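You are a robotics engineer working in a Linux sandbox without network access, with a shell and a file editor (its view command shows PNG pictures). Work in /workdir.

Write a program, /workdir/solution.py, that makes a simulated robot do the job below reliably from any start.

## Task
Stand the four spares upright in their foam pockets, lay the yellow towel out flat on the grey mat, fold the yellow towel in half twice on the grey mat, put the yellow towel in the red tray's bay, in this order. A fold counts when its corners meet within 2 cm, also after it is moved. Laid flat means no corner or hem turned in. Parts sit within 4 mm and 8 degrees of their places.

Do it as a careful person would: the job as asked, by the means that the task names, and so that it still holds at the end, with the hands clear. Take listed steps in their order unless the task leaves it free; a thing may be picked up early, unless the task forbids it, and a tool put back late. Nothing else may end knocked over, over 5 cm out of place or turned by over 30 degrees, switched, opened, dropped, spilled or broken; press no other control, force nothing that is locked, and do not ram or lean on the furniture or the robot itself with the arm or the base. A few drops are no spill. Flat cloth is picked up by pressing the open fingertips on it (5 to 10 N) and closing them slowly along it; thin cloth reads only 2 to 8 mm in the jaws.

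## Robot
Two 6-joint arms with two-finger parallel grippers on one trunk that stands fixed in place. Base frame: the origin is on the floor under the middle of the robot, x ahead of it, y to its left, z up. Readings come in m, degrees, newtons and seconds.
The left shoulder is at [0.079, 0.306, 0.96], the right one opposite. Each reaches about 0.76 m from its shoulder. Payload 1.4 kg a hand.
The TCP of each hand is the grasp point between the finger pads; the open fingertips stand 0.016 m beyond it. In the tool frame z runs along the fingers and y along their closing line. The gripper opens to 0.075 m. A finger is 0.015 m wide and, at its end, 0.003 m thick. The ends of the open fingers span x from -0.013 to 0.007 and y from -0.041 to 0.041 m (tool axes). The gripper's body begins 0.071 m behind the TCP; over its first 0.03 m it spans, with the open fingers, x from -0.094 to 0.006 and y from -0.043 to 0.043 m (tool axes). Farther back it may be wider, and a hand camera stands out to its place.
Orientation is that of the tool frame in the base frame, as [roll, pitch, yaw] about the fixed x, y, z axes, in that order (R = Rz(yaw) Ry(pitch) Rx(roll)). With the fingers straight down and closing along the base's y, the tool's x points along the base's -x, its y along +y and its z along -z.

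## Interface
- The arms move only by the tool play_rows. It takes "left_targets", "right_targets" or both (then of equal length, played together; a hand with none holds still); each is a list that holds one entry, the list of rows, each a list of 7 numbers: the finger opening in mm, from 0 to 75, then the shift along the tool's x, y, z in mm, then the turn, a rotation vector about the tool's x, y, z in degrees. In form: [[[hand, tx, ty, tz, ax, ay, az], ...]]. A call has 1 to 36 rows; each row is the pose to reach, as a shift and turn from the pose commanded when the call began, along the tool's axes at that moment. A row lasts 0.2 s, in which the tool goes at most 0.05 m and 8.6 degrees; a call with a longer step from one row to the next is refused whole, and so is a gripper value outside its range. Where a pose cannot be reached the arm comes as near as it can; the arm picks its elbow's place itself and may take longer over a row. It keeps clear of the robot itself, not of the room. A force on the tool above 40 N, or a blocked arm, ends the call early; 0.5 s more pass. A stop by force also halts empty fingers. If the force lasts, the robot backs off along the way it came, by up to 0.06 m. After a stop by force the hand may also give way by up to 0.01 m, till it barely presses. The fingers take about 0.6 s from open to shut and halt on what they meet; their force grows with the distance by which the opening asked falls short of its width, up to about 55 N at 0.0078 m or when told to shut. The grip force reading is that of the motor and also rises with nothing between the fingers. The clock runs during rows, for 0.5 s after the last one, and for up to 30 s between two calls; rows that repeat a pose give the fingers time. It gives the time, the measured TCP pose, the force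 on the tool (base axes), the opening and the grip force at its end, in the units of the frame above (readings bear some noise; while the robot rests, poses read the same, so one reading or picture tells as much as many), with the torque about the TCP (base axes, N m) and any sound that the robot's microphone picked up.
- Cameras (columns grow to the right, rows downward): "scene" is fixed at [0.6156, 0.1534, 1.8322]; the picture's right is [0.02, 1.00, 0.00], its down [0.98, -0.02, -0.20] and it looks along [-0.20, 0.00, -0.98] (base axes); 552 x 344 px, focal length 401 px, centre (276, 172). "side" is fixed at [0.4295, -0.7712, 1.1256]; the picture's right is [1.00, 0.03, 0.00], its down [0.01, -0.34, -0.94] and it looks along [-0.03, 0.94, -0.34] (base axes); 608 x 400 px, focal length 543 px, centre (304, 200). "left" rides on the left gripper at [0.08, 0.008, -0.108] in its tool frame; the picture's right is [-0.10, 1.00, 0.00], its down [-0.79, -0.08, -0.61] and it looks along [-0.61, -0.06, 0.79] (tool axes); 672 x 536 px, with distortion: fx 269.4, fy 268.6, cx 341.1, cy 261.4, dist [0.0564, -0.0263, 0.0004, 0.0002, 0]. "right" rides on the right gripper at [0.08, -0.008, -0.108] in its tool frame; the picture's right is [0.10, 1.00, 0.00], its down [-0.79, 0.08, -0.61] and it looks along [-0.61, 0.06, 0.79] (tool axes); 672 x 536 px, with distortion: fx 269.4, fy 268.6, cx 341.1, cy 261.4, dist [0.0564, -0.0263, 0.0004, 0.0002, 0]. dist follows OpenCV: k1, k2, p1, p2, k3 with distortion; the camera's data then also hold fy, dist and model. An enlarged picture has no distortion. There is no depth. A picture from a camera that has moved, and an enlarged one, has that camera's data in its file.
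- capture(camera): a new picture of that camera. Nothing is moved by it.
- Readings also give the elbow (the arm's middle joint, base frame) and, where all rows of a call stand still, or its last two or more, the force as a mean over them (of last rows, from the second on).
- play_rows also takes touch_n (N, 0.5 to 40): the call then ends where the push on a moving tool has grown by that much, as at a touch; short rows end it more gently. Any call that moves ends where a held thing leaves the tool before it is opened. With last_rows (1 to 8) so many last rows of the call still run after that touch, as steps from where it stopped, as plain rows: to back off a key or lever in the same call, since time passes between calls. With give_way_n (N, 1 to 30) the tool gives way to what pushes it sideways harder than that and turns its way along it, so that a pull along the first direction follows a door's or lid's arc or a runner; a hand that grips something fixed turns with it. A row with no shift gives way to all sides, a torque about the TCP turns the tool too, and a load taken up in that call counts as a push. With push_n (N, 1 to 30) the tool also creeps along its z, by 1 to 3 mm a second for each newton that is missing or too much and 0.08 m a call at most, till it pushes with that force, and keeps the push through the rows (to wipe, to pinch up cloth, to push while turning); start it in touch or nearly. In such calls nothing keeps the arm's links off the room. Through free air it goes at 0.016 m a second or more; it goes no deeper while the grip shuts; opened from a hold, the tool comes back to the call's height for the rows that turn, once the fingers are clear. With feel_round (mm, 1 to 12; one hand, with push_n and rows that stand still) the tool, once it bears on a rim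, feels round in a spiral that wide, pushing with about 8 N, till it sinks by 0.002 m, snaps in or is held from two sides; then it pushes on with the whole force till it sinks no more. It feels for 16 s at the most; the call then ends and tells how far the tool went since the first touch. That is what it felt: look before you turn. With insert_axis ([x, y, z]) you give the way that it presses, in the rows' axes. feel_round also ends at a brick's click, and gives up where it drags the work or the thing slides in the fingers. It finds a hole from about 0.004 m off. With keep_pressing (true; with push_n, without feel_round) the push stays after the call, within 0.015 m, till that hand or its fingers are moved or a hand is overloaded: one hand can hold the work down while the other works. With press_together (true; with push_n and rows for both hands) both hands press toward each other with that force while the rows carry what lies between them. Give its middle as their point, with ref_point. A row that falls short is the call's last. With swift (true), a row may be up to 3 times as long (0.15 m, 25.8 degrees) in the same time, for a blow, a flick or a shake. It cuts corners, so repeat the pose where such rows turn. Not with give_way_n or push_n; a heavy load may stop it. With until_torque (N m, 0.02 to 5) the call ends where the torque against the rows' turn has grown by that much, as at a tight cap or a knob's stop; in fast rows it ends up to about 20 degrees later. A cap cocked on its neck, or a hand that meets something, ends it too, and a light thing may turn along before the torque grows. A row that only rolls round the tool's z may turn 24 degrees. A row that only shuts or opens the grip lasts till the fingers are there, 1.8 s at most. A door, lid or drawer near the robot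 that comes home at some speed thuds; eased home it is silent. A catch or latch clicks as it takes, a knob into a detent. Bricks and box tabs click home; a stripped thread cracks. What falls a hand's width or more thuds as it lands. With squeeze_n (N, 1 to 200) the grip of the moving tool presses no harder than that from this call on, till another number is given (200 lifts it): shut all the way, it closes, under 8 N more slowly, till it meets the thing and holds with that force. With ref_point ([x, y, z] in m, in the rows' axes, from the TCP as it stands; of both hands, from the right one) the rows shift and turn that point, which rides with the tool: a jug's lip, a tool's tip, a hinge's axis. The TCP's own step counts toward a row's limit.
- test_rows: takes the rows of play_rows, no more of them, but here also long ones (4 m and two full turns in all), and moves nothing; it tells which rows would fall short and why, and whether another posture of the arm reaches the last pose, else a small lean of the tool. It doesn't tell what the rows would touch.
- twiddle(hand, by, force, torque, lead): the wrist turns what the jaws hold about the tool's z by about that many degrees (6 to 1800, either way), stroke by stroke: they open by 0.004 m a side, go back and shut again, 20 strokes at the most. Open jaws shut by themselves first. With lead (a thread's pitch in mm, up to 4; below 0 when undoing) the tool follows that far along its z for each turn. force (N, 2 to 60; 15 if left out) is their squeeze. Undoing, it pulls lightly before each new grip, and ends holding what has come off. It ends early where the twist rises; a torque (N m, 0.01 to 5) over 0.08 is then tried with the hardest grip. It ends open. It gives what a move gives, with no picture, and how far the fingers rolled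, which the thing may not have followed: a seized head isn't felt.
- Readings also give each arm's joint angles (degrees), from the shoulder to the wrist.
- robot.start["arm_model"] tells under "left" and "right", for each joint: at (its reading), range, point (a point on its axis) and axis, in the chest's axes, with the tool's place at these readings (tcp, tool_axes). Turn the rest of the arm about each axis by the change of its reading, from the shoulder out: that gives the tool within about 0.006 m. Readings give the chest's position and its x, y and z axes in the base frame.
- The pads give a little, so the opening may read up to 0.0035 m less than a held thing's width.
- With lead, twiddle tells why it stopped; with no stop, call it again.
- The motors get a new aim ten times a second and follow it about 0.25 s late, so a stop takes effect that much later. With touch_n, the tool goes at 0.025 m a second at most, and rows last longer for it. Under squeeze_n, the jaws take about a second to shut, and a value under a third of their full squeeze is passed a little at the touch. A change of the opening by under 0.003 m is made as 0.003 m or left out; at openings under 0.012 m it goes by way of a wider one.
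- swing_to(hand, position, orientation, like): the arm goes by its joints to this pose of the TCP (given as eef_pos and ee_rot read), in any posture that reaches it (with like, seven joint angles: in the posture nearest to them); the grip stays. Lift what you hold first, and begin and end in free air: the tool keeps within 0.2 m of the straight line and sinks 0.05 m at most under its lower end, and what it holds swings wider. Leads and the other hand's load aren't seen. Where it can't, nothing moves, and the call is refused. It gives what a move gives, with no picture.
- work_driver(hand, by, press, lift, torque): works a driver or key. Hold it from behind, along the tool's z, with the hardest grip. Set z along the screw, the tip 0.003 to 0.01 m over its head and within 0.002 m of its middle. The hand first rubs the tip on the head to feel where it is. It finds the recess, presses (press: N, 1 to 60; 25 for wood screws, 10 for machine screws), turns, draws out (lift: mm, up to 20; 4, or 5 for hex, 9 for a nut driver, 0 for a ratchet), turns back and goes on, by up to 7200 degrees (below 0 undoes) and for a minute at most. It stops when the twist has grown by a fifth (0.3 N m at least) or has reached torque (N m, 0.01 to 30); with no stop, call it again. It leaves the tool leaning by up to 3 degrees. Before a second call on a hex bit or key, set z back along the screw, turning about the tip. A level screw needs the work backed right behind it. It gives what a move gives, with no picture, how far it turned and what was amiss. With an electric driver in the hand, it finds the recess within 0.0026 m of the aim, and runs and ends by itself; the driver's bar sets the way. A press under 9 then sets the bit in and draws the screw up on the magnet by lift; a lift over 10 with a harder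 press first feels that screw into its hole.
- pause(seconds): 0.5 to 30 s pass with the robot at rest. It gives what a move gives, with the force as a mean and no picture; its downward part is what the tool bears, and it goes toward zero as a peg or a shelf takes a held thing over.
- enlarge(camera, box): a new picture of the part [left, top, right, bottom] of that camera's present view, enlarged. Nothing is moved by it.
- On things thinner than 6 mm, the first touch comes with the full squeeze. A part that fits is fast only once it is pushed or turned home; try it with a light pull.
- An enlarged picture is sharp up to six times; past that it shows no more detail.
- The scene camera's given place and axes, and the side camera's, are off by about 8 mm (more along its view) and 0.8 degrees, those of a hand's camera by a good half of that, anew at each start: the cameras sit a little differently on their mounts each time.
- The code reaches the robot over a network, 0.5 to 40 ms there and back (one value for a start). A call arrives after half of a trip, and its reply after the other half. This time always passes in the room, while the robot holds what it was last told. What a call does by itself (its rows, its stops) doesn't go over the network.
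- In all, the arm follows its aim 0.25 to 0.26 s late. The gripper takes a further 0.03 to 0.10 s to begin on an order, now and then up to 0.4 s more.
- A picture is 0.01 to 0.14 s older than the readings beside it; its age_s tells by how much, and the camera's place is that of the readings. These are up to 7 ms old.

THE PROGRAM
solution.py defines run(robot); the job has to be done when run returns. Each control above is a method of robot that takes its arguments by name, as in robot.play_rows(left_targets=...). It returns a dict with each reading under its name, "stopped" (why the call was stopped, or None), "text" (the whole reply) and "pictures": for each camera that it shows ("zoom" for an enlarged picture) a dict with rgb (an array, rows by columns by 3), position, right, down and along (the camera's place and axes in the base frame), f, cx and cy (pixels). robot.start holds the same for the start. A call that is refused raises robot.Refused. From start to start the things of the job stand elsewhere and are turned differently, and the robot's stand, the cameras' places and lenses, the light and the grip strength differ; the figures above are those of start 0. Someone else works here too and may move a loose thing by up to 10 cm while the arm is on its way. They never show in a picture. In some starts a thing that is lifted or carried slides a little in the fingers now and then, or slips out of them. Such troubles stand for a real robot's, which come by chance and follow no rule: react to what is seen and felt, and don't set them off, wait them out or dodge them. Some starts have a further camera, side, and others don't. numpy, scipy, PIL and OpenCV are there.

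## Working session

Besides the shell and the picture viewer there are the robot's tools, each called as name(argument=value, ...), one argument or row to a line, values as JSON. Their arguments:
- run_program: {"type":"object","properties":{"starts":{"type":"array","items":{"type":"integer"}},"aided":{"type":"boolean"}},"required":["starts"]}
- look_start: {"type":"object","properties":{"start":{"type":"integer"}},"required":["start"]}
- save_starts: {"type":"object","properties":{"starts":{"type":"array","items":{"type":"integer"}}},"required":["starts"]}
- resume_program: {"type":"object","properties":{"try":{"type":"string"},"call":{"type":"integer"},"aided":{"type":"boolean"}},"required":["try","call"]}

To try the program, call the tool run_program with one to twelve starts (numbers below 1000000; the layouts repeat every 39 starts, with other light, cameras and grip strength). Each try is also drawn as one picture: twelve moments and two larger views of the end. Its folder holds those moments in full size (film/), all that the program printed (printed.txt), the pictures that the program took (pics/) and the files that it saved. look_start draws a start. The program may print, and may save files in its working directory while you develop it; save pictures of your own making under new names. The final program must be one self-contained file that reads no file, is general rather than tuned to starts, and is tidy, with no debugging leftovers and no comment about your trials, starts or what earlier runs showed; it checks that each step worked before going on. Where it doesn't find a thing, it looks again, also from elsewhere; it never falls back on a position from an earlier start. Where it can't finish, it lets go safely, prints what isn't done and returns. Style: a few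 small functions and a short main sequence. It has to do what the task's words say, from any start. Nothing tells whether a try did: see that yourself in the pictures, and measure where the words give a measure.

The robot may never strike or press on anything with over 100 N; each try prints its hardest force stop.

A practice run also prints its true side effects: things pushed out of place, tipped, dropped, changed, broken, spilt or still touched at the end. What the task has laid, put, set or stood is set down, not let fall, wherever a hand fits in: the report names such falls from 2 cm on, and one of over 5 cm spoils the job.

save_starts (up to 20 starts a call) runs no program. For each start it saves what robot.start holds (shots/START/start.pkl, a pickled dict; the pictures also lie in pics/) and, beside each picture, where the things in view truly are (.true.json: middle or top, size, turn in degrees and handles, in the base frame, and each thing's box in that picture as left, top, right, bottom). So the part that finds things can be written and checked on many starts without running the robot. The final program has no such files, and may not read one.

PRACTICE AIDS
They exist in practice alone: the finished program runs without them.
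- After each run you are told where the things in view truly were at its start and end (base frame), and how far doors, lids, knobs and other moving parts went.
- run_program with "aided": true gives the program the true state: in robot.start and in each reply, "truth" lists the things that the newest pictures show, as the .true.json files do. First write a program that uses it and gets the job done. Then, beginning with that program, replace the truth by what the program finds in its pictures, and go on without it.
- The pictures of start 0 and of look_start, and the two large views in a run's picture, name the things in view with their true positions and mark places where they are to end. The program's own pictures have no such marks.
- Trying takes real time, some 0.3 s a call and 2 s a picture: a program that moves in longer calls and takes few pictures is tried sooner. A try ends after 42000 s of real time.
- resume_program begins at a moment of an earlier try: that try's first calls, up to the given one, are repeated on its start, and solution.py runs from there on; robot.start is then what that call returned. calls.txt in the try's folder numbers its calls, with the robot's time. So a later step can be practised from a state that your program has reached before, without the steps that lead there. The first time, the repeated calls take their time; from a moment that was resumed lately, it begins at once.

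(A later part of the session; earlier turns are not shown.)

```bash
cd /workdir; cat src/c_arm.py src/d_room.py
```

```text
# ---------------------------------------------------------------- arms

JOINTS = [0, 1, 3, 4, 5, 6]
BACKLASH = np.radians([0.22, 0.0, 0.0, 0.2, 0.0, 0.47])
SLACK = np.radians([0.3, 1.25, 0.95, 0.8, 0.5, 0.5]) + BACKLASH  # how far a joint trails its command
STIFFNESS = np.array([80.0, 80.0, 80.0, 10.0, 10.0, 10.0])       # N m per radian


class Chain:
    """The kinematics of one arm, up to the middle between its fingertips."""

    def __init__(self, start, hand, error=np.zeros(12)):
        model, chest = start["arm_model"][hand], np.array(start["chest position"])
        points, axes = np.array(model["point"])[JOINTS] + chest, np.array(model["axis"])[JOINTS]
        tool = Rotation.from_matrix(np.transpose(model["tool_axes"])).as_matrix()
        self.home = np.radians(model["at"])[JOINTS] - error[:6]
        self.range = np.radians(model["range"])[JOINTS].T
        self.easy = self.range + np.radians([[4, 4, 30, 4, 4, 4], [-4] * 6])
        self.tip = shifted((model["tcp"] + chest + FINGERTIP * tool[:, 2], tool), error[6:], points[0])
        self.points = np.array([shifted((p, tool), error[6:], points[0])[0] for p in points])
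        self.axes = np.array([turn(error[9:]) @ unit(a) for a in axes])

    def pose(self, q):
        """The fingertip pose at these joint angles, and its Jacobian."""
        R, t, points, axes = np.eye(3), np.zeros(3), [], []
        for point, axis, angle in zip(self.points, self.axes, q - self.home):
            points.append(R @ point + t)
            axes.append(R @ axis)
            R = R @ turn(axis * angle)
            t = points[-1] - R @ point
        p = R @ self.tip[0] + t
        return (p, R @ self.tip[1]), np.c_[np.cross(axes, p - points), axes].T

    def solve(self, goal, q=None, limits=None):
        """Joint angles that reach the goal's position and, as nearly as the arm can, its orientation."""
        low, high = self.easy if limits is None else limits
        q = np.clip(self.guess(goal) if q is None else q, low, high)
        for weights in np.repeat([[1.0, 0.02], [1.0, 0.007]], 3, axis=1):
            for _ in range(30):
                (p, R), J = self.pose(q)
                error, J = weights * np.r_[goal[0] - p, angle_of(goal[1] @ R.T)], J * weights[:, None]
                for _ in range(4):
                    step = np.linalg.solve(J.T @ J + 0.005 * weights[3] ** 2 * np.eye(6), J.T @ error)
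                    blocked = ((q <= low) & (step < -1e-9)) | ((q >= high) & (step > 1e-9))
                    if not blocked.any():
                        break
                    J[:, blocked] = 0
                q = np.clip(q + step * min(1, 0.3 / (np.abs(step).max() + 1e-9)), low, high)
                if np.abs(step).max() < 3e-4:
                    break
        return q

    def guess(self, goal):
        q = np.radians([0.0, 45, 80, 50, 90, 0])
        q[0] = bearing(goal[0] - self.points[0]) * self.axes[0, 2]
        (_, R), J = self.pose(q)
        q[5] = angle_of(goal[1] @ R.T) @ J[3:, 5]
        return q


class Arm:
    """One arm: its readings, what it was last told, and what its camera has shown of its errors."""

    def __init__(self, start, hand):
        self.start, self.hand = start, hand
        self.stated = self.true = Chain(start, hand)
        self.base = self.stated.points[0]
        # Errors of the six joints, of the base's pose and of the camera's mount.
        self.error = np.zeros(18)
        self.doubt = spread([0.015] + [0.035] * 5, [0.015, 0.015, 0.004], [0.004, 0.004, 0.012],
                            [0.004] * 3, [0.006] * 3)
        self.play, self.strain, self.sag = np.zeros(6), np.zeros(6), np.radians([0, 0, -0.2, 0, 0, 0])
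        self.read(start)
        self.command, self.aim, self.q_seen = self.reading, self.pose, self.q
        self.opening = 0.075

    def read(self, reply):
        R = Rotation.from_euler("xyz", reply[self.hand + "_ee_rot"], degrees=True).as_matrix()
        self.reading = reply[self.hand + "_eef_pos"] + FINGERTIP * R[:, 2], R
        angles = np.radians(reply[self.hand + "_joint angles"])[JOINTS]
        self.q = self.stated.solve(self.reading, angles, self.stated.range) - self.play
        self.pose = self.true.pose(self.q)[0]
        self.width, self.squeeze = reply[self.hand + "_grip_width"], reply[self.hand + "_gripper_force"]
        self.force = np.array(reply[self.hand + "_force"])

    def nearest(self, goal):
        """The pose that the arm would take for this goal."""
        return self.true.pose(self.true.solve(goal))[0]

    def reaches(self, goal, slant=0.02):
        p, R = self.nearest(goal)
        return norm(p - goal[0]) < 0.002 and norm(angle_of(R @ goal[1].T)) < slant

    def commands(self, path, forces):
        """Poses to command so that the soft joints follow the path and press with these forces."""
        lag = self.stated.solve(self.command, self.q, self.stated.range) - self.q - self.strain - self.sag
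        lag = np.clip(lag, -1.6 * SLACK, 1.6 * SLACK)
        low, high, poses = np.minimum(-SLACK, lag), np.maximum(SLACK, lag), []
        for before, q, force in zip([self.q] + path, path, forces):
            lag = np.clip(lag + 12 * (q - before), low, high)
            self.strain = self.true.pose(q)[1][:3].T @ force / STIFFNESS
            told = np.clip(q + lag + self.strain + self.sag, *(self.stated.range + [[0.01], [-0.01]]))
            poses.append(self.stated.pose(told)[0])
        self.lag, self.play = lag, BACKLASH * np.clip(lag / SLACK, -1, 1)
        return poses

    def row(self, pose, opening):
        (p0, R0), (p, R) = self.command, pose
        shift = R0.T @ (p - p0 - FINGERTIP * (R - R0)[:, 2])
        return np.r_[opening * 1000, shift * 1000, np.degrees(angle_of(R0.T @ R))].tolist()

    def camera(self, picture):
        """The camera's believed pose, and how it depends on the errors."""
        (eye, axes), (p, R) = View.stated_pose(picture), self.reading
        mount = R.T @ (eye - p), R.T @ axes
        mount = shifted(mount, self.error[12:], mount[0])
        (p, R), J = self.true.pose(self.q)
        eye = p + R @ mount[0]
        slopes = np.c_[lever(eye - p) @ J, lever(eye - self.base), np.kron(np.eye(2), R)]
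        return (eye, R @ mount[1]), slopes

    def learn(self, slopes, prior, change, left_over):
        """Kalman update from a fit that began with this prior and ended at change with left_over doubt."""
        gain = self.doubt @ slopes.T @ np.linalg.inv(prior)
        self.error = self.error + gain @ change
        self.doubt = self.doubt - gain @ (prior - left_over) @ gain.T
        self.true = Chain(self.start, self.hand, self.error[:12])
        self.pose = self.true.pose(self.q)[0]


def lever(arm):
    """How a small shift and turn about a pivot move a point at this distance from it."""
    return np.block([[np.eye(3), np.cross(np.eye(3), arm).T], [np.zeros((3, 3)), np.eye(3)]])


def between(a, b, share):
    return a[0] + (b[0] - a[0]) * share, a[1] @ turn(angle_of(a[1].T @ b[1]) * share)


def around(base, a, b, share):
    """A point on the way from a to b that curves round the base."""
    a, b = ([bearing(p - base), norm((p - base)[:2]), p[2]] for p in (a, b))
    yaw, radius, z = np.add(a, np.subtract(b, a) * share)
    return at_height(base + radius * heading(yaw), z)


def rows_needed(a, b):
    return max(norm(b[0] - a[0]) / 0.046, norm(angle_of(a[1].T @ b[1])) / 0.146)


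class Rig:
    """The robot: moves both arms in the frame of the bench, and takes located pictures."""

    def __init__(self, robot):
        self.robot = robot
        self.arm = {hand: Arm(robot.start, hand) for hand in HANDS}
        self.scene = robot.start["pictures"]["scene"]
        self.bench, self.things = None, []

    def call(self, control, **arguments):
        reply = getattr(self.robot, control)(**arguments)
        if "left_eef_pos" in reply:
            for arm in self.arm.values():
                arm.read(reply)
        self.last = reply  #dbg
        if "t" in reply: self.t = reply["t"]  #dbg
        if "truth" in reply: self.truth = {**getattr(self, "truth", {}), **{t["name"]: t for t in reply["truth"]}}  #dbg
        return reply

    def play(self, paths, openings=None, forces=None, **options):
        """Follows joint paths of equal length; returns why that was stopped, if it was."""
        count = len(next(iter(paths.values())))
        plans, rows = {}, {hand: [] for hand in paths}
        for hand, path in paths.items():
            arm = self.arm[hand]
            push = np.broadcast_to((forces or {}).get(hand, 0.0), (count, 3))
            plans[hand] = [arm.command] + arm.commands(path, push)
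            arm.aim = arm.true.pose(path[-1])[0]
        for i in range(count):
            parts = int(max(rows_needed(*plan[i:i + 2]) for plan in plans.values())) + 1
            for hand, plan in plans.items():
                opening = openings[hand][i] if openings else self.arm[hand].opening
                rows[hand] += [(between(*plan[i:i + 2], (k + 1) / parts), opening) for k in range(parts)]
        while rows[hand]:
            turned = [max(norm(self.arm[h].row(*rows[h][k])[4:]) for h in rows) for k in range(len(rows[hand]))]
            length = min(36, np.argmax(np.r_[turned, 180] > 165))
            batch, rows = {h: r[:length] for h, r in rows.items()}, {h: r[length:] for h, r in rows.items()}
            targets = {hand + "_targets": [[self.arm[hand].row(*r) for r in batch[hand]]] for hand in batch}
            reply = self.call("play_rows", **targets, **options)
            for hand in batch:
                arm = self.arm[hand]
                arm.command, arm.opening = batch[hand][-1]
                if reply["stopped"]:
                    arm.command, arm.strain = arm.reading, np.zeros(6)
                elif any(key.startswith(hand + " hand out of reach") for key in reply):
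                    arm.command, arm.strain = arm.stated.pose(arm.q + arm.lag + arm.sag)[0], np.zeros(6)
                    note("SHORT", hand, [v for k, v in reply.items() if "out of reach" in k])  #dbg
            if reply["stopped"]:
                note("STOP", reply["stopped"][:110])  #dbg
                break
        for hand in paths: a = self.arm[hand]; note(f"   t={reply['t']} {hand} p={a.pose[0]} e={np.round((a.pose[0] - a.aim[0]) * 1000, 1)} r={np.degrees(angle_of(a.pose[1] @ a.aim[1].T)).round(1)} tilt={np.degrees(np.arccos(-a.pose[1][2, 2])):.0f} F={a.force} w={a.width} g={a.squeeze} dq={np.degrees(a.q - paths[hand][-1]).round(1)}")  #dbg
        return reply["stopped"]

    def move(self, ways, step=0.04, swing=False, opening=None, **options):
        """Takes each hand through its poses: along straight lines, or round its base with swing."""
        ways = {hand: way if isinstance(way, list) else [way] for hand, way in ways.items()}
        paths = {hand: [self.arm[hand].q] for hand in ways}
        legs = list(zip(*ways.values()))
        for goals in legs:
            ends = {}
            for hand, goal in zip(ways, goals):
                chain = self.arm[hand].true
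                ends[hand] = [(q, chain.pose(q)[0]) for q in (paths[hand][-1], chain.solve(goal))]
            length = max(max(norm(b[0] - a[0]) / step, np.abs(q1 - q0).max() / 0.14)
                         for (q0, a), (q1, b) in ends.values())
            shares = np.linspace(0, 1, int(length) + 2)[1:]
            if goals is legs[-1] and length * step > 0.012:
                shares = np.r_[shares[:-1], 1 - shares[0] * np.array([0.4, 0.12, 0])]
            for hand, ((q0, a), (q1, b)) in ends.items():
                chain = self.arm[hand].true
                for share in shares:
                    q, p = q0 + (q1 - q0) * share, a[0] + (b[0] - a[0]) * share
                    if swing:
                        p = around(self.arm[hand].base, a[0], b[0], share)
                    paths[hand].append(chain.solve((p, chain.pose(q)[0][1]), q, chain.range))
        for hand in ways if opening is not None else ():
            self.arm[hand].opening = opening
        return self.play({hand: path[1:] for hand, path in paths.items()}, **options)

    def travel(self, goals, height=TRAVEL, **options):
        """Goes up to a safe height, across, and down to the goals."""
        ways = {}
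        for hand, (p, R) in goals.items():
            here, turned = self.arm[hand].pose
            ways[hand] = [(at_height(here, max(here[2], height)), turned), (at_height(p, max(p[2], height)), R), (p, R)]
        legs = [k for k in range(3) if k == 1 or any(
            norm(way[k][0] - (way[1][0] if k else self.arm[hand].pose[0])) > 0.005 for hand, way in ways.items())]
        return self.move({hand: [way[k] for k in legs] for hand, way in ways.items()}, 0.045, swing=True, **options)

    def settle(self, goals, tolerance=0.0015, tries=2):
        """Repeats the move until the hands have got there."""
        for _ in range(tries):
            off = {hand: goal for hand, goal in goals.items() if norm(self.arm[hand].pose[0] - goal[0]) > tolerance}
            if not off:
                return
            self.move(off)

    def lift(self, hands, height, **options):
        return self.move({h: (self.arm[h].pose[0] + height * Z, self.arm[h].aim[1]) for h in hands}, **options)

    def grip(self, hands, opening, **options):
        targets = {hand + "_targets": [[[opening * 1000] + [0.0] * 6]] for hand in hands}
        reply = self.call("play_rows", **targets, **options)
        for hand in hands:
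            arm = self.arm[hand]
            arm.opening = opening
            if reply["stopped"]:
                arm.command, arm.strain = arm.reading, np.zeros(6)
        note("   grip", reply["t"], [(self.arm[h].width, self.arm[h].squeeze) for h in hands], reply["stopped"])  #dbg

    def park(self, hands=HANDS):
        """Swings the hands aside, out of the scene camera's view of the bench."""
        ways = {}
        for hand in hands:
            base = self.arm[hand].base
            out = unit([0.25, np.sign(base[1]), 0])
            ways[hand] = at_height(base + 0.22 * out, 0.98), hand_down(np.cross(Z, out))
        self.travel(ways)

    def look(self, hand):
        """A picture from a hand, located on the bench by its edges; this also corrects the arm's model."""
        arm = self.arm[hand]
        picture = self.call("capture", camera=hand)["pictures"][hand]
        drift = min(1.0, np.abs(arm.q - arm.q_seen).max() / 0.5)
        arm.doubt, arm.q_seen = arm.doubt + drift * spread([0.004] * 6, [0.001] * 3, [0] * 9), arm.q
        pose, slopes = arm.camera(picture)
        prior = slopes @ arm.doubt @ slopes.T + spread([0.0005] * 3, [0.002] * 3)
        view, edges = View(picture, pose).classify(self.bench.grey_points()), self.bench.edges(pose[0])
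        reaches = (48, 32, 20, 12, 6, 3) if np.trace(prior[3:, 3:]) > 0.03 ** 2 else (16, 10, 6, 3)
        change, left_over, support = fit_edges([view], lambda _, x: (shifted(pose, x, pose[0]), edges), prior, reaches)
        before = arm.pose  #dbg
        if support >= 20:
            arm.learn(slopes, prior, change, left_over)
            view.pose = shifted(pose, change, pose[0])
        note("   look", hand, support, "d", ((arm.pose[0] - before[0]) * 1000).round(1), np.degrees(change[3:]).round(1), "sd", (np.sqrt(np.diag(left_over))[:3] * 1000).round(1))  #dbg
        self.keep(picture, view, hand)  #dbg
        return view

    def overview(self, centre, radius):
        """An enlarged picture from the scene camera around a point."""
        pixels = View(self.scene, self.bench.eye).project(centre + radius * np.array([X, -X, Y, -Y]))
        middle, half = pixels.mean(0), np.abs(pixels - pixels.mean(0)).max()
        half = max(half, norm(pixels[0] - pixels[1]) / 2)
        box = np.clip([middle - half, middle + half], 0, self.scene["rgb"].shape[1::-1])
        picture = self.call("enlarge", camera="scene", box=box.round().astype(int).ravel().tolist())["pictures"]["zoom"]
        (eye, axes), stated = View.stated_pose(picture), View.stated_pose(self.scene)
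        pose = self.bench.eye[0], self.bench.eye[1] @ stated[1].T @ axes
        view = View(picture, pose).classify(self.bench.grey_points())
        self.keep(picture, view, "zoom")  #dbg
        return view

    def keep(self, picture, view, tag):  #dbg
        self.kept = getattr(self, "kept", 0) + 1  #dbg
        pickle.dump(dict(picture=picture, pose=view.pose, bench=dict(eye=self.bench.eye, **{n: (r.centre, r.yaw, r.size) for n, r in vars(self.bench).items() if isinstance(r, Rect)}), t=self.t, truth=getattr(self, "truth", None), arms={h: dict(pose=a.pose, reading=a.reading, width=a.width, error=a.error) for h, a in self.arm.items()}), open(f"v{self.kept:03d}_{tag}.pkl", "wb"))  #dbg
        note("   view", self.kept, tag)  #dbg


# ---------------------------------------------------------------- room for the hands

def hand_points(opening):
    """Points on the outside of a hand, in tool axes from the middle between its fingertips."""
    points = [[0.087 + a, b, -0.133 + c] for a, b, c in 0.017 * np.r_[np.eye(3), -np.eye(3)]]
    points += [[x, 0, -0.135] for x in (0.02, 0.045)]
    for up in (0.0, 0.008, 0.016, 0.026, 0.04, 0.056, 0.071):
        back, thick = np.interp(up, [0, 0.04, 0.058, 0.071], [0.009, 0.04, 0.06, 0.094]), 0.003 + 0.54 * up
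        for x in np.linspace(0.007, -back, 2 + int(back / 0.012)):
            points += [[x, side * (opening / 2 + t), -up] for side in (-1, 1) for t in (0, thick / 2, thick)]
    points += [[x, y, -0.08] for x in (-0.094, -0.044, 0.006) for y in (-0.043, 0, 0.043)]
    points += [[-0.044 + 0.035 * a, 0.035 * b, -up] for a, b, _ in map(heading, range(6)) for up in (0.13, 0.19)]
    return np.array(points)


def heights(bench, points, things=()):
    """The height of what stands below the points; things are (centre, radius, top)."""
    tops = np.where(bench.board.outside(points) < 0.003, BOARD_TOP, TABLE)
    tray = bench.tray.outside(points)
    tops = np.where(tray < 0.004, np.where(bench.bay.outside(points) < -0.004, BAY_FLOOR, TRAY_RIM), tops)
    tops = np.where((points[..., 0] < 0.19) & (np.abs(points[..., 1]) < 0.44), ROBOT_DECK, tops)
    for centre, radius, top in things:
        tops = np.where(np.linalg.norm(points[..., :2] - centre[:2], axis=-1) < radius, np.maximum(tops, top), tops)
    return tops


def headroom(bench, pose, opening, things=()):
    """The least gap under the hand, not counting that between its fingers' ends and the surface they work on."""
    shape = hand_points(opening)
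    points = pose[0] + shape @ pose[1].T
    tops = heights(bench, points, things)
    working = (shape[:, 2] > -0.03) & (tops < heights(bench, pose[0]) + 0.005)
    return (points[:, 2] - tops)[~working].min()
```

```bash
cd /workdir; cat src/f_outline.py src/g_cloth.py
```

```text
# ---------------------------------------------------------------- the towel's outline

TOWEL_SIZE = (0.275, 0.37)
LAYER = 0.003


class Corner:
    """A point of the outline, the two edges that leave it, and how far it is from a crisp right angle."""

    def __init__(self, point, edges, flaw):
        self.point, self.edges, self.flaw = point, edges, flaw
        self.inward = unit(edges[0] + edges[1])


class Outline:
    """The outline of the towel in a view, as points every 2 mm, anticlockwise."""

    def __init__(self, view, height=TABLE + LAYER):
        mask = cv2.morphologyEx((view.classes == YELLOW).astype(np.uint8), cv2.MORPH_OPEN, np.ones((3, 3)))
        mask = cv2.resize(cv2.GaussianBlur(mask * 255, (0, 0), 0.7), None, fx=3, fy=3)
        contours = cv2.findContours((mask > 128).astype(np.uint8), cv2.RETR_EXTERNAL, cv2.CHAIN_APPROX_NONE)[0]
        if not contours:
            raise Trouble("the towel is not in view")
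        pixels = (max(contours, key=cv2.contourArea)[:, 0] - 1) / 3
        self.cut_off = not view.holds(pixels, 2).all()
        ring = ndimage.gaussian_filter1d(view.on_level(pixels, height), 2, axis=0, mode="wrap")
        area = np.cross(ring, np.roll(ring, -1, 0))[:, 2].sum() / 2
        ring, self.area = ring[::int(np.sign(area))], abs(area)
        way = np.r_[0, np.cumsum(np.linalg.norm(np.diff(ring, axis=0), axis=1))]
        self.points = np.transpose([np.interp(np.arange(0, way[-1], 0.002), way, c) for c in ring.T])
        self.centre = self.points.mean(0)

    def corners(self):
        """The outline's jutting points, the crispest first."""
        def edge(sign):
            near, middle, far = (np.roll(self.points, -sign * k, 0) for k in (3, 11, 20))
            along = (far - near) / np.linalg.norm(far - near, axis=1, keepdims=True).clip(1e-6)
            return along, sum(np.abs(np.cross(along, p - near)[:, 2]) for p in (middle, self.points))

        (ahead, bend_ahead), (behind, bend_behind) = edge(1), edge(-1)
        angle = np.arctan2(np.cross(ahead, behind)[:, 2], (ahead * behind).sum(1)) % (2 * np.pi)
        flaw = np.abs(angle - np.pi / 2) / 0.3 + (bend_ahead + bend_behind) / 0.006
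        best = (flaw == ndimage.minimum_filter1d(flaw, 21, mode="wrap")) & (angle < 2.6)
        found = [Corner(self.points[i], (ahead[i], behind[i]), flaw[i]) for i in np.flatnonzero(best)]
        return sorted(found, key=lambda corner: corner.flaw)

    def box(self):
        """The smallest rectangle round the outline, with its first axis nearest to x."""
        centre, size, degrees = cv2.minAreaRect(self.points[:, :2].astype(np.float32) * 1000)
        quarters = round(degrees / 90)
        size = np.roll(size, quarters) / 1000
        return Rect([*np.divide(centre, 1000), self.centre[2]], np.radians(degrees - 90 * quarters), size)


# ---------------------------------------------------------------- taking cloth

TAB = 0.024    # the length of cloth that a pinch takes between the fingers
INSET = 0.014  # how far from a corner its hem is pinched


class Pinch:
    """A way to take a hem: one finger on the mat outside it, the other pressing on the cloth.

    The hand's camera is to point to the side of camera if it can."""

    def __init__(self, rig, hand, hem, inward, camera=None, layers=1, tab=TAB, cost=0.0):
        arm, gap, rise = rig.arm[hand], 0.011, layers * LAYER
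        self.hand, self.tab, self.opening, self.cost = hand, tab, tab + gap, np.inf
        self.hem, self.inward = at_height(hem, TABLE), unit(at_height(inward, 0))
        self.hem[2] = floor = float(heights(rig.bench, self.hem + 0.01 * self.inward))
        camera = arm.base - self.hem if camera is None else camera
        ways = []
        for closing in (self.inward, -self.inward):
            for pitch in np.radians([0, 8, -8, 16, -16, 24, -24, 32, -32, 40]):
                for lean in np.radians([0, 6, 12]):
                    wrong_side = hand_down(closing)[:, 0] @ camera < 0
                    ways.append((cost + abs(pitch) + 3 * lean + wrong_side, closing, pitch, lean))
        for price, closing, pitch, lean in sorted(ways, key=lambda way: way[0]):
            lean += np.arctan2(rise + 0.001, self.opening)
            R = turn(np.cross(self.inward, Z) * lean) @ hand_down(closing, pitch)
            height = floor + np.sin(lean) * self.opening / 2 + abs(np.sin(pitch)) * 0.008
            pose = at_height(self.hem + self.inward * (tab - gap) / 2, height), R
            if headroom(rig.bench, pose, self.opening, rig.things) > 0.002 and arm.reaches(pose):
                self.cost, self.pose, self.closing = price, pose, closing
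                break
        note("pinch plan", hand, self.hem, self.inward, round(self.cost, 2))  #dbg


def hem_pinch(rig, hand, corner, edge, **options):
    """The pinch of one of a corner's edges, close to the corner."""
    inward = corner.inward - edge * (corner.inward @ edge)
    return Pinch(rig, hand, corner.point + INSET * edge, inward, **options)


def corner_pinch(rig, hand, corner):
    """The easiest way for this hand to take the corner."""
    ways = [Pinch(rig, hand, corner.point, corner.inward, tab=TAB + 0.006)]
    if ways[0].cost > 0.3:
        ways += [hem_pinch(rig, hand, corner, edge, cost=0.15) for edge in corner.edges]
    return min(ways, key=lambda pinch: pinch.cost)


def holds_cloth(arm):
    return arm.opening == 0 and arm.width > 0.0009


def close_on_cloth(rig, hands, force=6.0):
    """Presses the open fingers down and closes them slowly."""
    steps = int((max(rig.arm[h].opening for h in hands) - 0.014) / 0.004) + 1
    press = np.r_[0.5, 0.85, np.linspace(0.9, 1.1, steps + 4)][:, None] * -force * Z
    goals = {h: rig.arm[h].true.solve(rig.arm[h].aim, rig.arm[h].q, rig.arm[h].true.range) for h in hands}
    openings = {h: np.r_[[rig.arm[h].opening] * 2, np.linspace(rig.arm[h].opening, 0.014, steps + 1), 0, 0, 0]
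                for h in hands}
    stopped = rig.play({h: [goals[h]] * len(press) for h in hands}, openings, {h: press for h in hands})
    for _ in range(3):
        if not stopped and all(rig.arm[h].squeeze > 25 for h in hands):
            break
        rig.grip(hands, 0.0)
        stopped = None


def take(rig, *pinches):
    """Carries out pinches and lifts the cloth a little."""
    if any(pinch.cost == np.inf for pinch in pinches):
        raise Trouble("the towel's hem cannot be reached")
    hands = [pinch.hand for pinch in pinches]

    def above(height):
        return {pinch.hand: (pinch.pose[0] + height * Z, pinch.pose[1]) for pinch in pinches}

    for pinch in pinches:
        rig.arm[pinch.hand].opening = pinch.opening
    rig.travel(above(0.07))
    for hand in hands:
        rig.look(hand)
    rig.move(above(0.02), step=0.025)
    rig.settle(above(0.02), 0.003, 1)
    if any(norm(rig.arm[hand].pose[0] - goal[0]) > 0.012 for hand, goal in above(0.02).items()):
        raise Trouble("the hand did not get to the towel's hem")
    rig.move(above(0.0), step=0.01)
    if LOOKS: [rig.look(hand) for hand in hands]  #dbg
    close_on_cloth(rig, hands)
    rig.lift(hands, 0.03, step=0.015)
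    if LOOKS: [rig.look(hand) for hand in hands]  #dbg
    check_hold(rig, hands)


def check_hold(rig, hands):
    if not all(holds_cloth(rig.arm[hand]) for hand in hands):
        raise Trouble("the towel is not in the fingers")


def carry(rig, ways, step=0.03):
    rig.move(ways, step)
    check_hold(rig, ways)


def let_go(rig, outward, wipe=0.025):
    """Opens the hands and strokes the ends that they held outward."""
    rig.grip(list(outward), 0.03)
    ways = {}
    for hand, direction in outward.items():
        p, R = rig.arm[hand].aim
        ways[hand] = [(p + wipe * direction, R), (p + wipe * direction + 0.05 * Z, R)]
    rig.move(ways, step=0.012)


def put_down(rig):
    """Lowers whatever part of the towel is still held onto the middle of the mat, and lets go."""
    holding = [hand for hand in HANDS if holds_cloth(rig.arm[hand])]
    rig.grip([hand for hand in HANDS if hand not in holding[:1]], 0.03)
    for hand in holding[:1]:
        rig.park([OTHER[hand]])
        (p, R), goal = rig.arm[hand].pose, work_centre(rig) + 0.06 * SIDE[hand] * Y
        rig.move({hand: [(at_height(goal - 0.1 * SIDE[hand] * Y, max(p[2], TABLE + 0.15)), R), (goal + 0.03 * Z, R)]})
        rig.grip([hand], 0.03)


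def work_centre(rig):
    """Where the towel is to lie: on the mat, between the tray and the board, as near the robot as there is room."""
    bench = rig.bench
    near = max(0.32, bench.mat.corners()[:, 0].min() + 0.02)
    y = (bench.tray.corners()[:, 1].max() + bench.board.corners()[:, 1].min()) / 2
    return np.array([near + TOWEL_SIZE[0] / 2, y, TABLE])


def see_towel(rig, free=HANDS):
    """Parks the free hands and finds the towel's outline, in a wider view if it reaches beyond the first."""
    rig.park(free)
    outline = Outline(rig.overview(work_centre(rig), 0.24))
    if outline.cut_off:
        outline = Outline(rig.overview(work_centre(rig), 0.45))
    report(rig, outline)  #dbg
    return outline
```

```bash
cd /workdir; cat src/h_towel.py; cat dev/t7.py
```

```text
# ---------------------------------------------------------------- spreading the towel

DIAGONAL = norm(TOWEL_SIZE)


def take_any_corner(rig, outline, tried):
    """Takes the crispest corner that a hand can reach and that has not been tried; returns the hand."""
    for corner in outline.corners()[:8]:
        if all(norm(corner.point - point) > 0.02 for point in tried):
            pinch = min((corner_pinch(rig, hand, corner) for hand in HANDS), key=lambda way: way.cost)
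            if pinch.cost < np.inf:
                tried.append(corner.point)
                take(rig, pinch)
                return pinch.hand
    tried.clear()
    raise Trouble("no corner of the towel can be reached")


def take_lowest_corner(rig, holder):
    """Hangs the towel from one hand, trails its lowest corner on the mat, and takes that with the other."""
    arm, way = rig.arm[holder], unit([0.22, 0.26 * SIDE[holder], 0])
    start = work_centre(rig) - 0.07 * X - 0.12 * SIDE[holder] * Y
    start[1] += SIDE[holder] * max(0.0, norm((start - arm.base)[:2]) - 0.62) * 1.2
    R = hand_down(way * SIDE[holder])
    rise = [(at_height(work_centre(rig), TABLE + 0.25), R), (start + (DIAGONAL + 0.015) * Z, R)]
    trail = [(start + a * way + (DIAGONAL - b) * Z, R) for a, b in ((0.08, 0.04), (0.2, 0.11), (0.34, 0.23))]
    carry(rig, {holder: rise}, step=0.04)
    carry(rig, {holder: trail})
    take_far_corner(rig, OTHER[holder], lambda point: -(point - start) @ way)


def take_far_corner(rig, hand, distance):
    """While the other hand holds the towel, takes the corner that lies farthest by this measure."""
    for attempt in range(3):
        corners = see_towel(rig, [hand]).corners()
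        corner = max(corners, key=lambda c: distance(c.point) - 0.015 * min(c.flaw, 4))
        try:
            return take(rig, corner_pinch(rig, hand, corner))
        except Trouble:
            check_hold(rig, [OTHER[hand]])
            if attempt == 2:
                raise


def take_long_side(rig, outline):
    """Takes both ends of a long side if the outline shows them; tells whether it does."""
    corners, pairs = [c for c in outline.corners() if c.flaw < 2.2], []
    for a in corners:
        for b in corners:
            line = a.point - b.point
            if line[1] > 0.15 and -0.035 < norm(line) - TOWEL_SIZE[1] < 0.015:
                along = {"left": max(a.edges, key=lambda e: -e @ line), "right": max(b.edges, key=lambda e: e @ line)}
                if min(-along["left"] @ unit(line), along["right"] @ unit(line)) > 0.9:
                    pinches = [hem_pinch(rig, hand, corner, along[hand], camera=-along[hand])
                               for hand, corner in zip(HANDS, (a, b))]
                    pairs.append((a.flaw + b.flaw + sum(pinch.cost for pinch in pinches), pinches))
    cost, pinches = min(pairs, key=lambda pair: pair[0], default=(np.inf, None))
    if cost < np.inf:
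        take(rig, *pinches)
    return cost < np.inf


class Line:
    """The towel hanging from both hands, pulled taut between them."""

    def __init__(self, rig):
        self.rig, self.centre = rig, work_centre(rig) - TOWEL_SIZE[0] / 2 * X
        line = rig.arm["left"].pose[0] - rig.arm["right"].pose[0]
        square = turn(Z * (np.pi / 2 - bearing(line)))
        self.turns = {hand: hand_down(square @ rig.arm[hand].aim[1][:, 1]) for hand in HANDS}
        self.span, top = max(0.2, norm(line) - 0.02), TOWEL_SIZE[0] + 0.02
        rising = {hand: (at_height(arm.pose[0], max(arm.pose[0][2], TABLE + 0.12)), arm.aim[1])
                  for hand, arm in rig.arm.items()}
        carry(rig, {hand: [rising[hand], self.pose(hand, -0.03, top)] for hand in HANDS})
        while self.span < DIAGONAL and self.gap() > self.span - 0.011:
            self.span += 0.022
            carry(rig, {hand: self.pose(hand, -0.03, top) for hand in HANDS})
            note("stretch", round(self.span, 3), round(self.gap(), 3))  #dbg
        self.span = self.gap() - 0.003

    def gap(self):
        return norm(self.rig.arm["left"].pose[0] - self.rig.arm["right"].pose[0])

    def pose(self, hand, ahead, height):
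        return self.centre + [ahead, SIDE[hand] * self.span / 2, height], self.turns[hand]

    def lay(self, depth, end_height):
        """Draws the hands away from the robot and down, so that cloth of this depth settles behind them."""
        way = [(-0.06, depth + 0.02), (0.01, depth - 0.015), (0.55 * depth, 0.48 * depth),
               (depth - 0.02, 0.022 + end_height), (depth, end_height)]
        carry(self.rig, {hand: [self.pose(hand, *point) for point in way] for hand in HANDS})


def find_long_side(rig, holder):
    """From a hold anywhere on the towel, works on until the hands hold a long side; returns its line."""
    for _ in range(3):
        take_lowest_corner(rig, holder)
        line = Line(rig)
        if line.span > DIAGONAL - 0.085:
            line.lay(0.2, 0.06)
            rig.grip(["left"], 0.035)
            held = rig.arm["right"].pose[0]
            take_far_corner(rig, "left", lambda point: (point - held) @ unit([-1, 0.8, 0]))
            line = Line(rig)
        if abs(line.span - (TOWEL_SIZE[1] - 0.035)) < 0.03:
            return line
        rig.grip([holder], 0.035)
        rig.park([holder])
        holder = OTHER[holder]
    raise Trouble("no long side of the towel was found")


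def lies_flat(rig, outline):
    """Whether the towel shows as its full rectangle, on the mat and square to the robot."""
    box = outline.box()
    missing = max(np.linalg.norm(outline.points - corner, axis=1).min() for corner in box.corners())
    note("flat?", box.size, round(np.degrees(box.yaw), 1), round(outline.area / np.prod(TOWEL_SIZE), 3), round(missing, 4), rig.bench.mat.outside(outline.points).max().round(4), box.centre - work_centre(rig))  #dbg
    return (outline.area > 0.97 * np.prod(TOWEL_SIZE) and missing < 0.011 and abs(box.yaw) < 0.14
            and np.abs(box.size - TOWEL_SIZE).max() < 0.012 and rig.bench.mat.outside(outline.points).max() < 0.003)


def spread_towel(rig):
    """Lays the towel out flat; returns its outline."""
    tried = []
    for _ in range(5):
        outline = see_towel(rig)
        if lies_flat(rig, outline):
            return outline
        try:
            if take_long_side(rig, outline):
                line = Line(rig)
            else:
                line = find_long_side(rig, take_any_corner(rig, outline, tried))
            line.lay(TOWEL_SIZE[0] - 0.02, 0.008)
            if LOOKS: [rig.look(hand) for hand in HANDS]  #dbg
            let_go(rig, {hand: X for hand in HANDS})
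        except Trouble as trouble:
            note("TROUBLE", trouble)  #dbg
            put_down(rig)
    raise Trouble("the towel could not be laid flat")


# ---------------------------------------------------------------- folding and stowing

def fold_over(rig, pinches, targets, layers):
    """Takes hems and lays them on the targets, the hems opposite."""
    take(rig, *pinches)
    ways, ends = {}, {}
    for pinch, target in zip(pinches, targets):
        across = at_height(target - pinch.hem, 0)
        a, b = pinch.hem + pinch.tab * unit(across), pinch.hem + across - (pinch.tab - 0.004) * unit(across)
        R, low = hand_down(pinch.closing), 0.006 + 2 * layers * LAYER
        shape = ((0.2, 0.26), (0.5, 0.43), (0.78, 0.27), (0.95, 0.14))
        ways[pinch.hand] = [(a + (b - a) * along + norm(b - a) * up * Z, R) for along, up in shape]
        ends[pinch.hand] = b + low * Z, R
    carry(rig, ways, step=0.025)
    for hand in ends:
        rig.look(hand)
    carry(rig, ends, step=0.012)
    if LOOKS: [rig.look(hand) for hand in ends]; report(rig, Outline(rig.overview(work_centre(rig), 0.24)))  #dbg
    let_go(rig, {pinch.hand: pinch.inward for pinch in pinches}, 0.02)


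def fold_away(rig, outline):
    """Folds the near long side onto the far one."""
    box = outline.box()
    corners = [outline.points[np.linalg.norm(outline.points - c, axis=1).argmin()] for c in box.corners()]
    along, pinches, targets = box.axes[:, 1], [], []
    for hand, near, far in (("left", corners[3], corners[2]), ("right", corners[0], corners[1])):
        out = SIDE[hand] * along
        pinches.append(Pinch(rig, hand, near - INSET * out, far - near, camera=out))
        targets.append(far - INSET * out)
    fold_over(rig, pinches, targets, 1)
    return see_towel(rig)


def fold_across(rig, outline):
    """Folds the left end of the strip onto the right one."""
    box = outline.box()
    left, right = (box.point(FOLD_AT, side * box.size[1] / 2) for side in (1, -1))
    fold_over(rig, [Pinch(rig, "left", left, right - left, layers=2, tab=FOLD_TAB)], [right], 2)
    return see_towel(rig)


def stow(rig, outline):
    """Takes the folded towel by its near edge and lays it in the bay."""
    box, bay = outline.box(), rig.bench.bay
    pinch = Pinch(rig, "right", box.point(-box.size[0] / 2, 0), box.axes[:, 0], camera=-Y, layers=4, tab=STOW_TAB)
    take(rig, pinch)
    R, depth = hand_down(turn(Z * (bay.yaw - box.yaw)) @ pinch.closing), box.size[0] - 0.6 * pinch.tab
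    high, near = depth + 0.06, -box.size[0] / 2 + 0.6 * pinch.tab
    carry(rig, {"right": [(pinch.hem + [0.03, 0, 0.08], R), (pinch.hem + [0.06, 0, high], R),
                          (bay.point(near + depth + 0.01, 0, high), R)]}, step=0.025)
    if LOOKS: rig.look("right"); report(rig, Outline(rig.overview(bay.centre, 0.2)))  #dbg
    way = ((depth, depth + 0.015), (0.65 * depth, 0.75 * depth), (0.015, 0.035), (0, 0.012))
    carry(rig, {"right": [(bay.point(near + a, 0, up), R) for a, up in way]}, step=0.02)
    if LOOKS: rig.look("right")  #dbg
    rig.grip(["right"], 0.055)
    rig.move({"right": [(bay.point(near - 0.02, 0, 0.03), R), (bay.point(near - 0.02, 0, 0.08), R)]}, step=0.015)
    rig.park(["right"])
    outline = Outline(rig.overview(bay.centre, 0.2), BAY_FLOOR + 3 * LAYER)
    report(rig, outline)  #dbg
    return outline
exec(open('/workdir/dev/lib.py').read())
def exposure(view,corner,edge):
    best=0
    t=np.arange(0.02,0.2,0.002); side=np.cross(Z,edge)
    grid=corner.point+t[:,None,None]*edge+np.arange(-0.022,0.0221,0.001)[None,:,None]*side
    tone=view.sample(view.tone,view.project(grid)); s=tone[...,2]+0.3*tone[...,1]
    s=ndimage.gaussian_filter(s,(2.5,0.5)); ev=np.abs(s-ndimage.median_filter(s,(1,13)))
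    ev=np.maximum(ev,np.abs(np.gradient(s,axis=1))*2); ev=np.minimum(ev/0.07,1)
    # best smooth path
    c=ev[0]-0.3*np.abs(np.arange(-22,23))
    for i in range(1,len(t)):
        c=ev[i]+(np.maximum(c,ndimage.maximum_filter1d(c,3)-0.3) if i%2==0 else c)
    return c.max()/len(t)
ims=[]
for spec in "17:13,27,42,51,60,74,89 19:13,21,29,43,57,71 2:27,35,43,55,63,77 16:14,23 7:14,22 6:15 9:13".split():
    d,ids=spec.split(':')
    for i in ids.split(','):
        k,B,v=kept(f'runs/012_start{d}/v{int(i):03d}_zoom.pkl'); o=Outline(v); R=k['arms']['right']['pose'][0]; L=o.points[o.points[:,1].argmax()]
        c=B.mat.centre.copy(); c[0]=max(0.32,c[0]-0.205)+0.11; size=280; span=0.52
        g=level_grid(at_height(c,TABLE+0.004),(span*0.72,span),span/size)[:200,:size]; im=gain(v.sample(v.rgb,v.project(g))[...,::-1]).copy()
        px=lambda p:(int((p[1]-g[0,0,1])/span*size),int((p[0]-g[0,0,0])/span*size))
        for cn in o.corners():
            for name,H in (('R',R),('L',L)):
                line=at_height(H-cn.point,0); e=max(cn.edges,key=lambda e:e@line)
                if cn.flaw<3 and 0.27<norm(line)<0.41 and e@unit(line)>0.9 and cn.point[0]<H[0]-0.08:
                    x=exposure(v,cn,e); cv2.line(im,px(cn.point),px(cn.point+0.03*e),(0,0,255),2); cv2.putText(im,f'{x:.2f} {norm(line)*100:.0f}',(px(cn.point)[0]-(60 if name=='L' else -3),px(cn.point)[1]+(-3 if norm(line)>0.31 else 15)),0,0.45,(255,255,255),1)
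        cv2.putText(im,f'{d}:{i}',(3,195),0,0.45,(255,255,255),1); ims.append(im)
cv2.imwrite('v/a.png',mont(ims,6))
```

```bash
cd /workdir; cat dev/lib.py dev/aid.py dev/show.py dev/top.py dev/lg.sh dev/fake.py dev/t5.py; ls runs runs/012_start6 | head -80
```

```text
import sys,glob,json,re,pickle; sys.path[:0]=['/workdir/dev','/workdir']
for _f in sorted(glob.glob('/workdir/src/[a-z]_*.py')): exec(compile(open(_f).read(),_f,'exec'))
from mont import mont
from vis0 import load,truth
np.set_printoptions(precision=4,suppress=True,linewidth=200)
def note(*a): pass
PAL={GREY:(128,128,128),DARK:(30,30,30),WHITE:(255,255,255),WOOD:(130,180,220),RED:(0,0,255),PALE:(150,200,120),YELLOW:(0,220,255),GREEN:(0,160,0),BLUE:(255,60,0)}
def paint(v):
    im=np.zeros(v.rgb.shape,np.uint8)
    for k,c in PAL.items(): im[v.classes==k]=c
    return im
def bgr(v): return v.rgb[...,::-1].astype(np.uint8).copy()
def dots(im,uv,c=(255,0,255),r=1,s=1):
    for u in np.asarray(uv).reshape(-1,2): cv2.circle(im,(int(((u[0]+.5)*s-.5)*16),int(((u[1]+.5)*s-.5)*16)),int(16*r),c,-1,cv2.LINE_AA,4)
    return im
class Obj: pass
def kept(f):
    k=pickle.load(open(f,'rb')); B=Bench.__new__(Bench); B.eye=k['bench']['eye']
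    for n in ('mat','tray','board'): setattr(B,n,Rect(*k['bench'][n]))
    v=View(k['picture'],k['pose']).classify(B.grey_points())
    return k,B,v
def gain(im): return np.clip(im*min(3,230/np.percentile(im,99)),0,255).astype(np.uint8)
def own_corners(k,B):
    M=np.array(k['truth']['grey mat']['top']); return B.mat.centre+(np.array(k['truth']['yellow towel']['own_corners'])-M)@B.mat.axes.T
LOOKS=True
def which(robot):
    import glob,json
    f=robot.start['pictures']['scene']['position']
    for d in glob.glob('/workdir/shots/*/pics/000_scene.json'):
        if np.allclose(json.load(open(d))['position'],f,atol=1e-4): return int(d.split('/')[3])
def to_bench(rig,P):
    M=np.array(rig.truth['grey mat']['top']); return rig.bench.mat.centre+(np.array(P)-M)@rig.bench.mat.axes.T
def report(rig,o):
    b=o.box(); s=f"box {(b.size*1000).round()} at {((b.centre-rig.bench.mat.centre)[:2]*1000).round()} yaw {np.degrees(b.yaw):.1f} area {o.area/np.prod(TOWEL_SIZE):.3f}"
    t=getattr(rig,'truth',{}).get('yellow towel')
    if t:
        C=to_bench(rig,t['own_corners']); s+=f" TRUE {np.round((C-rig.bench.mat.centre)*1000).astype(int).tolist()} open {t['lies_open']} d01,12,23,30,02,13={[round(1000*norm((C[i]-C[j])[:2])) for i,j in ((0,1),(1,2),(2,3),(3,0),(0,2),(1,3))]}"
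    note('TOWEL',rig.kept,rig.t,s)
import sys,pickle,glob,cv2,numpy as np
sys.path[:0]=['/workdir']
from mont import mont
def show(d,ids,cols=4,size=400,out='v/a.png',gain=True):
    ims=[]
    for f in sorted(glob.glob(d+'/v*.pkl')):
        n=int(f.split('/v')[-1][:3]); tag=f.split('_')[-1][:-4]
        if n in ids or tag in ids:
            k=pickle.load(open(f,'rb')); im=k['picture']['rgb'][...,::-1].copy()
            if gain: im=np.clip(im*min(3,230/np.percentile(im,99)),0,255).astype(np.uint8)
            im=cv2.resize(im,None,fx=size/im.shape[1],fy=size/im.shape[1],interpolation=cv2.INTER_AREA)
            cv2.putText(im,f"{d.split('start')[-1]}:{n} {tag} t={k['t']}",(3,14),0,0.45,(0,0,255),1); ims.append(im)
    return ims
if __name__=='__main__':
    cols=int(sys.argv[1]); size=int(sys.argv[2]); ims=[]
    for spec in sys.argv[3:]:
        d,ids=spec.split(':'); ids=[int(i) if i.isdigit() else i for i in ids.split(',')]
        ims+=show('runs/'+d,ids,size=size)
    cv2.imwrite('v/a.png',mont(ims,cols))
exec(open('/workdir/dev/lib.py').read())
def top(f,size=330,marks=True,span=0.52,centre=None):
    k,B,v=kept(f); c=B.mat.centre.copy(); c[0]=max(0.32,c[0]-0.205)+0.14; c[2]=TABLE+0.004
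    if centre is not None: c=centre(B)
    h=int(size*0.72); g=level_grid(c,(span*0.72,span),span/size)[:h,:size]
    im=gain(v.sample(v.rgb,v.project(g))[...,::-1]).copy()
    px=lambda p:(int((p[1]-g[0,0,1])/span*size),int((p[0]-g[0,0,0])/span*size))
    if marks and k['truth']:
        for i,p in enumerate(own_corners(k,B)): cv2.circle(im,px(p),2,(255,0,0),-1); cv2.putText(im,str(i),(px(p)[0]+3,px(p)[1]-2),0,0.4,(255,0,0),1)
    for hd,a in k['arms'].items():
        if a['width']<0.02: cv2.circle(im,px(a['pose'][0]),3,(0,0,255),-1)
    cv2.putText(im,f.split('start')[-1].split('_')[0],(3,12),0,0.45,(255,255,255),1)
    return im
if __name__=='__main__':
    ims=[]
    for spec in sys.argv[3:]:
        d,ids=spec.split(':')
        for f in sorted(glob.glob(f'runs/{d}/v*zoom.pkl')):
            if ids=='all' or str(int(f.split('/v')[-1][:3])) in ids.split(','): ims.append(top(f,int(sys.argv[2])))
    cv2.imwrite('v/a.png',mont(ims,int(sys.argv[1])))
for d in "$@"; do echo "== $d"; grep -E "^(TOWEL|STOP|SHORT|TROUBLE|END|flat|stretch)" runs/$d/log.txt | awk '/^stretch/{s=$0;next} {if(s){print s;s=""} print}' | sed -E 's/TRUE \[\[.*\]\] //; s/d01,12,23,30,02,13=/d=/' | cut -c1-150 | uniq; done
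exec(open('/workdir/dev/lib.py').read())
exec(open('/workdir/dev/aid.py').read()); LOOKS=False
VERB=[0]
def note(*a):
    if VERB[0] or not str(a[0]).startswith('   '): print(*a)
class Fake:
    def __init__(s,k):
        s.start=pickle.load(open(f'/workdir/shots/{k}/start.pkl','rb')); s.t=0; s.w={h:0.075 for h in HANDS}; s.rig=None; s.maxspan=1; s.pos={}
    def play_rows(s,**kw):
        r={'stopped':None}; n=0
        for h in HANDS:
            a=s.rig.arm[h]
            if h not in s.pos: s.pos[h]=[a.command,a.q.copy()]
            if h+'_targets' in kw:
                rows=np.array(kw[h+'_targets'][0]); n=len(rows); assert n<=36
                d=np.diff(np.vstack([np.zeros(7),rows]),axis=0); assert np.linalg.norm(d[:,1:4],axis=1).max()<50.01 and np.linalg.norm(d[:,4:],axis=1).max()<8.7*1.6,'step'
                (p,R),q=s.pos[h]; tcp=p-FINGERTIP*R[:,2]; row=rows[-1]; R2=R@turn(np.radians(row[4:])); pose=(tcp+R@row[1:4]/1000+FINGERTIP*R2[:,2],R2)
                qq=q
                for row in rows:
                    R3=R@turn(np.radians(row[4:])); qc=a.stated.solve((tcp+R@row[1:4]/1000+FINGERTIP*R3[:,2],R3),qq,a.stated.range); qq=qc
                    q=np.clip(q,qc-a.sag-SLACK+BACKLASH,qc-a.sag+SLACK-BACKLASH)
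                s.pos[h]=[pose,q]; s.w[h]=max(row[0]/1000,0.003)
            q=s.pos[h][1]; p,R=a.stated.pose(q)[0]; ang=np.zeros(7); ang[JOINTS]=np.degrees(q)
            r.update({h+'_eef_pos':p-FINGERTIP*R[:,2],h+'_ee_rot':Rotation.from_matrix(R).as_euler('xyz',degrees=True),h+'_joint angles':ang,h+'_grip_width':s.w[h],h+'_gripper_force':50,h+'_force':[0,0,0]})
        s.t+=0.2*n+0.5; r['t']=round(s.t,1); return r
def true_bench(k):
    T=truth(k); B=Bench.__new__(Bench); B.eye=None
    B.mat=Rect(T['grey mat']['top'],0,MAT_SIZE); B.tray=Rect(at_height(T['red call-out tray']['centre'],TRAY_RIM),0,TRAY_SIZE); B.board=Rect(at_height(T['narrow spares board']['centre'],BOARD_TOP),np.radians(T['narrow spares board']['yaw']+90),BOARD_SIZE)
    return B,T
def fake_rig(k):
    f=Fake(k); rig=Rig(f); f.rig=rig; rig.bench,rig.T=true_bench(k); rig.look=lambda h:None; rig.overview=lambda *a:None; rig.kept=0; rig.t=0
    move=rig.move
    def mv(ways,*a,**kw):
        r=move(ways,*a,**kw)
        for h,w in ways.items():
            for g in (w if isinstance(w,list) else [w]):
                p,R=rig.arm[h].nearest(g)
                if norm(p-g[0])>0.003: print('  UNREACHED',h,g[0],round(norm(p-g[0]),3))
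        return r
    rig.move=mv
    return rig
exec(open('/workdir/dev/fake.py').read())
RealOutline=Outline; SH=[]
def Outline(view,height=0):
    P=SH.pop(0); P=np.array(P() if callable(P) else P); P=np.c_[P[:,:2],np.full(len(P),TABLE+LAYER)]; o=RealOutline.__new__(RealOutline); ring=np.vstack([P,P[:1]])
    a=np.cross(P,np.roll(P,-1,0))[:,2].sum()/2; ring=ring[::int(np.sign(a))]; o.area=abs(a)
    way=np.r_[0,np.cumsum(np.linalg.norm(np.diff(ring,axis=0),axis=1))]; o.points=np.transpose([np.interp(np.arange(0,way[-1],0.002),way,c) for c in ring.T]); o.centre=o.points.mean(0); o.cut_off=False; return o
FOLD_AT,FOLD_TAB,STOW_TAB=0,0.03,0.04
spans=[]
def kite():
    h=[h for h in HANDS if holds_cloth(rig.arm[h])][0]; sg=SIDE[h]; tip=rig.arm[h].pose[0][:2]-0.29*unit([0.22,0.26*sg])
    return tip+np.array([(0,0),(0,.1),(.1,.2),(.15,.15),(.1,0)])*[1,sg]
gap0=Line.gap
def gap(s):
    if not hasattr(s,'lim'): s.lim=spans.pop(0)
    return min(gap0(s),s.lim)
Line.gap=gap
for k in map(int,sys.argv[1:]):
    rig=fake_rig(k); M=rig.bench.mat.centre[:2]; W=work_centre(rig); w=W[:2]; print('=====',k,M,W)
    y0=min(w[1]+0.12,-0.3+np.sqrt(0.62**2-(w[0]-0.13)**2))
    tip=np.array([w[0]-0.04,y0-0.035])
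    SH[:]=[M+np.array([(-.028,-.164),(-.02,-.09),(0.02,0),(0,.08),(-.1,.07),(-.12,0),(-.1,-.15)]), kite,
           w+np.array([(.06,-.2),(.06,.23),(-.15,.08),(-.06,.0),(-.15,-.06)]), Rect(W,0.2,(.275,.37)).corners(),Rect(W,0.02,(.275,.37)).corners(),Rect(W+(.07,0,0),0.02,(.135,.37)).corners(),Rect(W+(.07,-.09,0),0.02,(.135,.185)).corners(),Rect(rig.bench.bay.centre,0.02,(.135,.185)).corners()]
    spans[:]=[0.42,0.335,0.342]
    try:
        o=spread_towel(rig); o=fold_away(rig,o); o=fold_across(rig,o); stow(rig,o)
    except Trouble as e: print('END',e)
    print('time',rig.t)
runs:
003_start0
004_start0
005_start12
005_start19
005_start9
006_start0
006_start1
006_start14
006_start17
006_start2
006_start3
006_start4
006_start5
006_start6
006_start7
006_start8
006_start9
007_start1
007_start12
007_start19
007_start5
007_start9
008_start1
008_start12
008_start19
008_start3
008_start4
008_start9
009_start1
009_start11
009_start12
009_start14
009_start16
009_start19
009_start24
009_start3
009_start4
009_start5
009_start6
009_start9
010_start12
010_start19
010_start5
010_start9
011_start0
011_start16
011_start17
011_start6
012_start14
012_start16
012_start17
012_start19
012_start2
012_start6
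012_start7
012_start9

runs/012_start6:
calls.txt
film
film.png
log.txt
pics
printed.txt
solution.py
v001_left.pkl
v002_right.pkl
v003_left.pkl
v004_right.pkl
v005_zoom.pkl
v006_left.pkl
v007_left.pkl
v008_left.pkl
v009_zoom.pkl
v010_right.pkl
v011_zoom.pkl
v012_right.pkl
v013_right.pkl
v014_right.pkl
```

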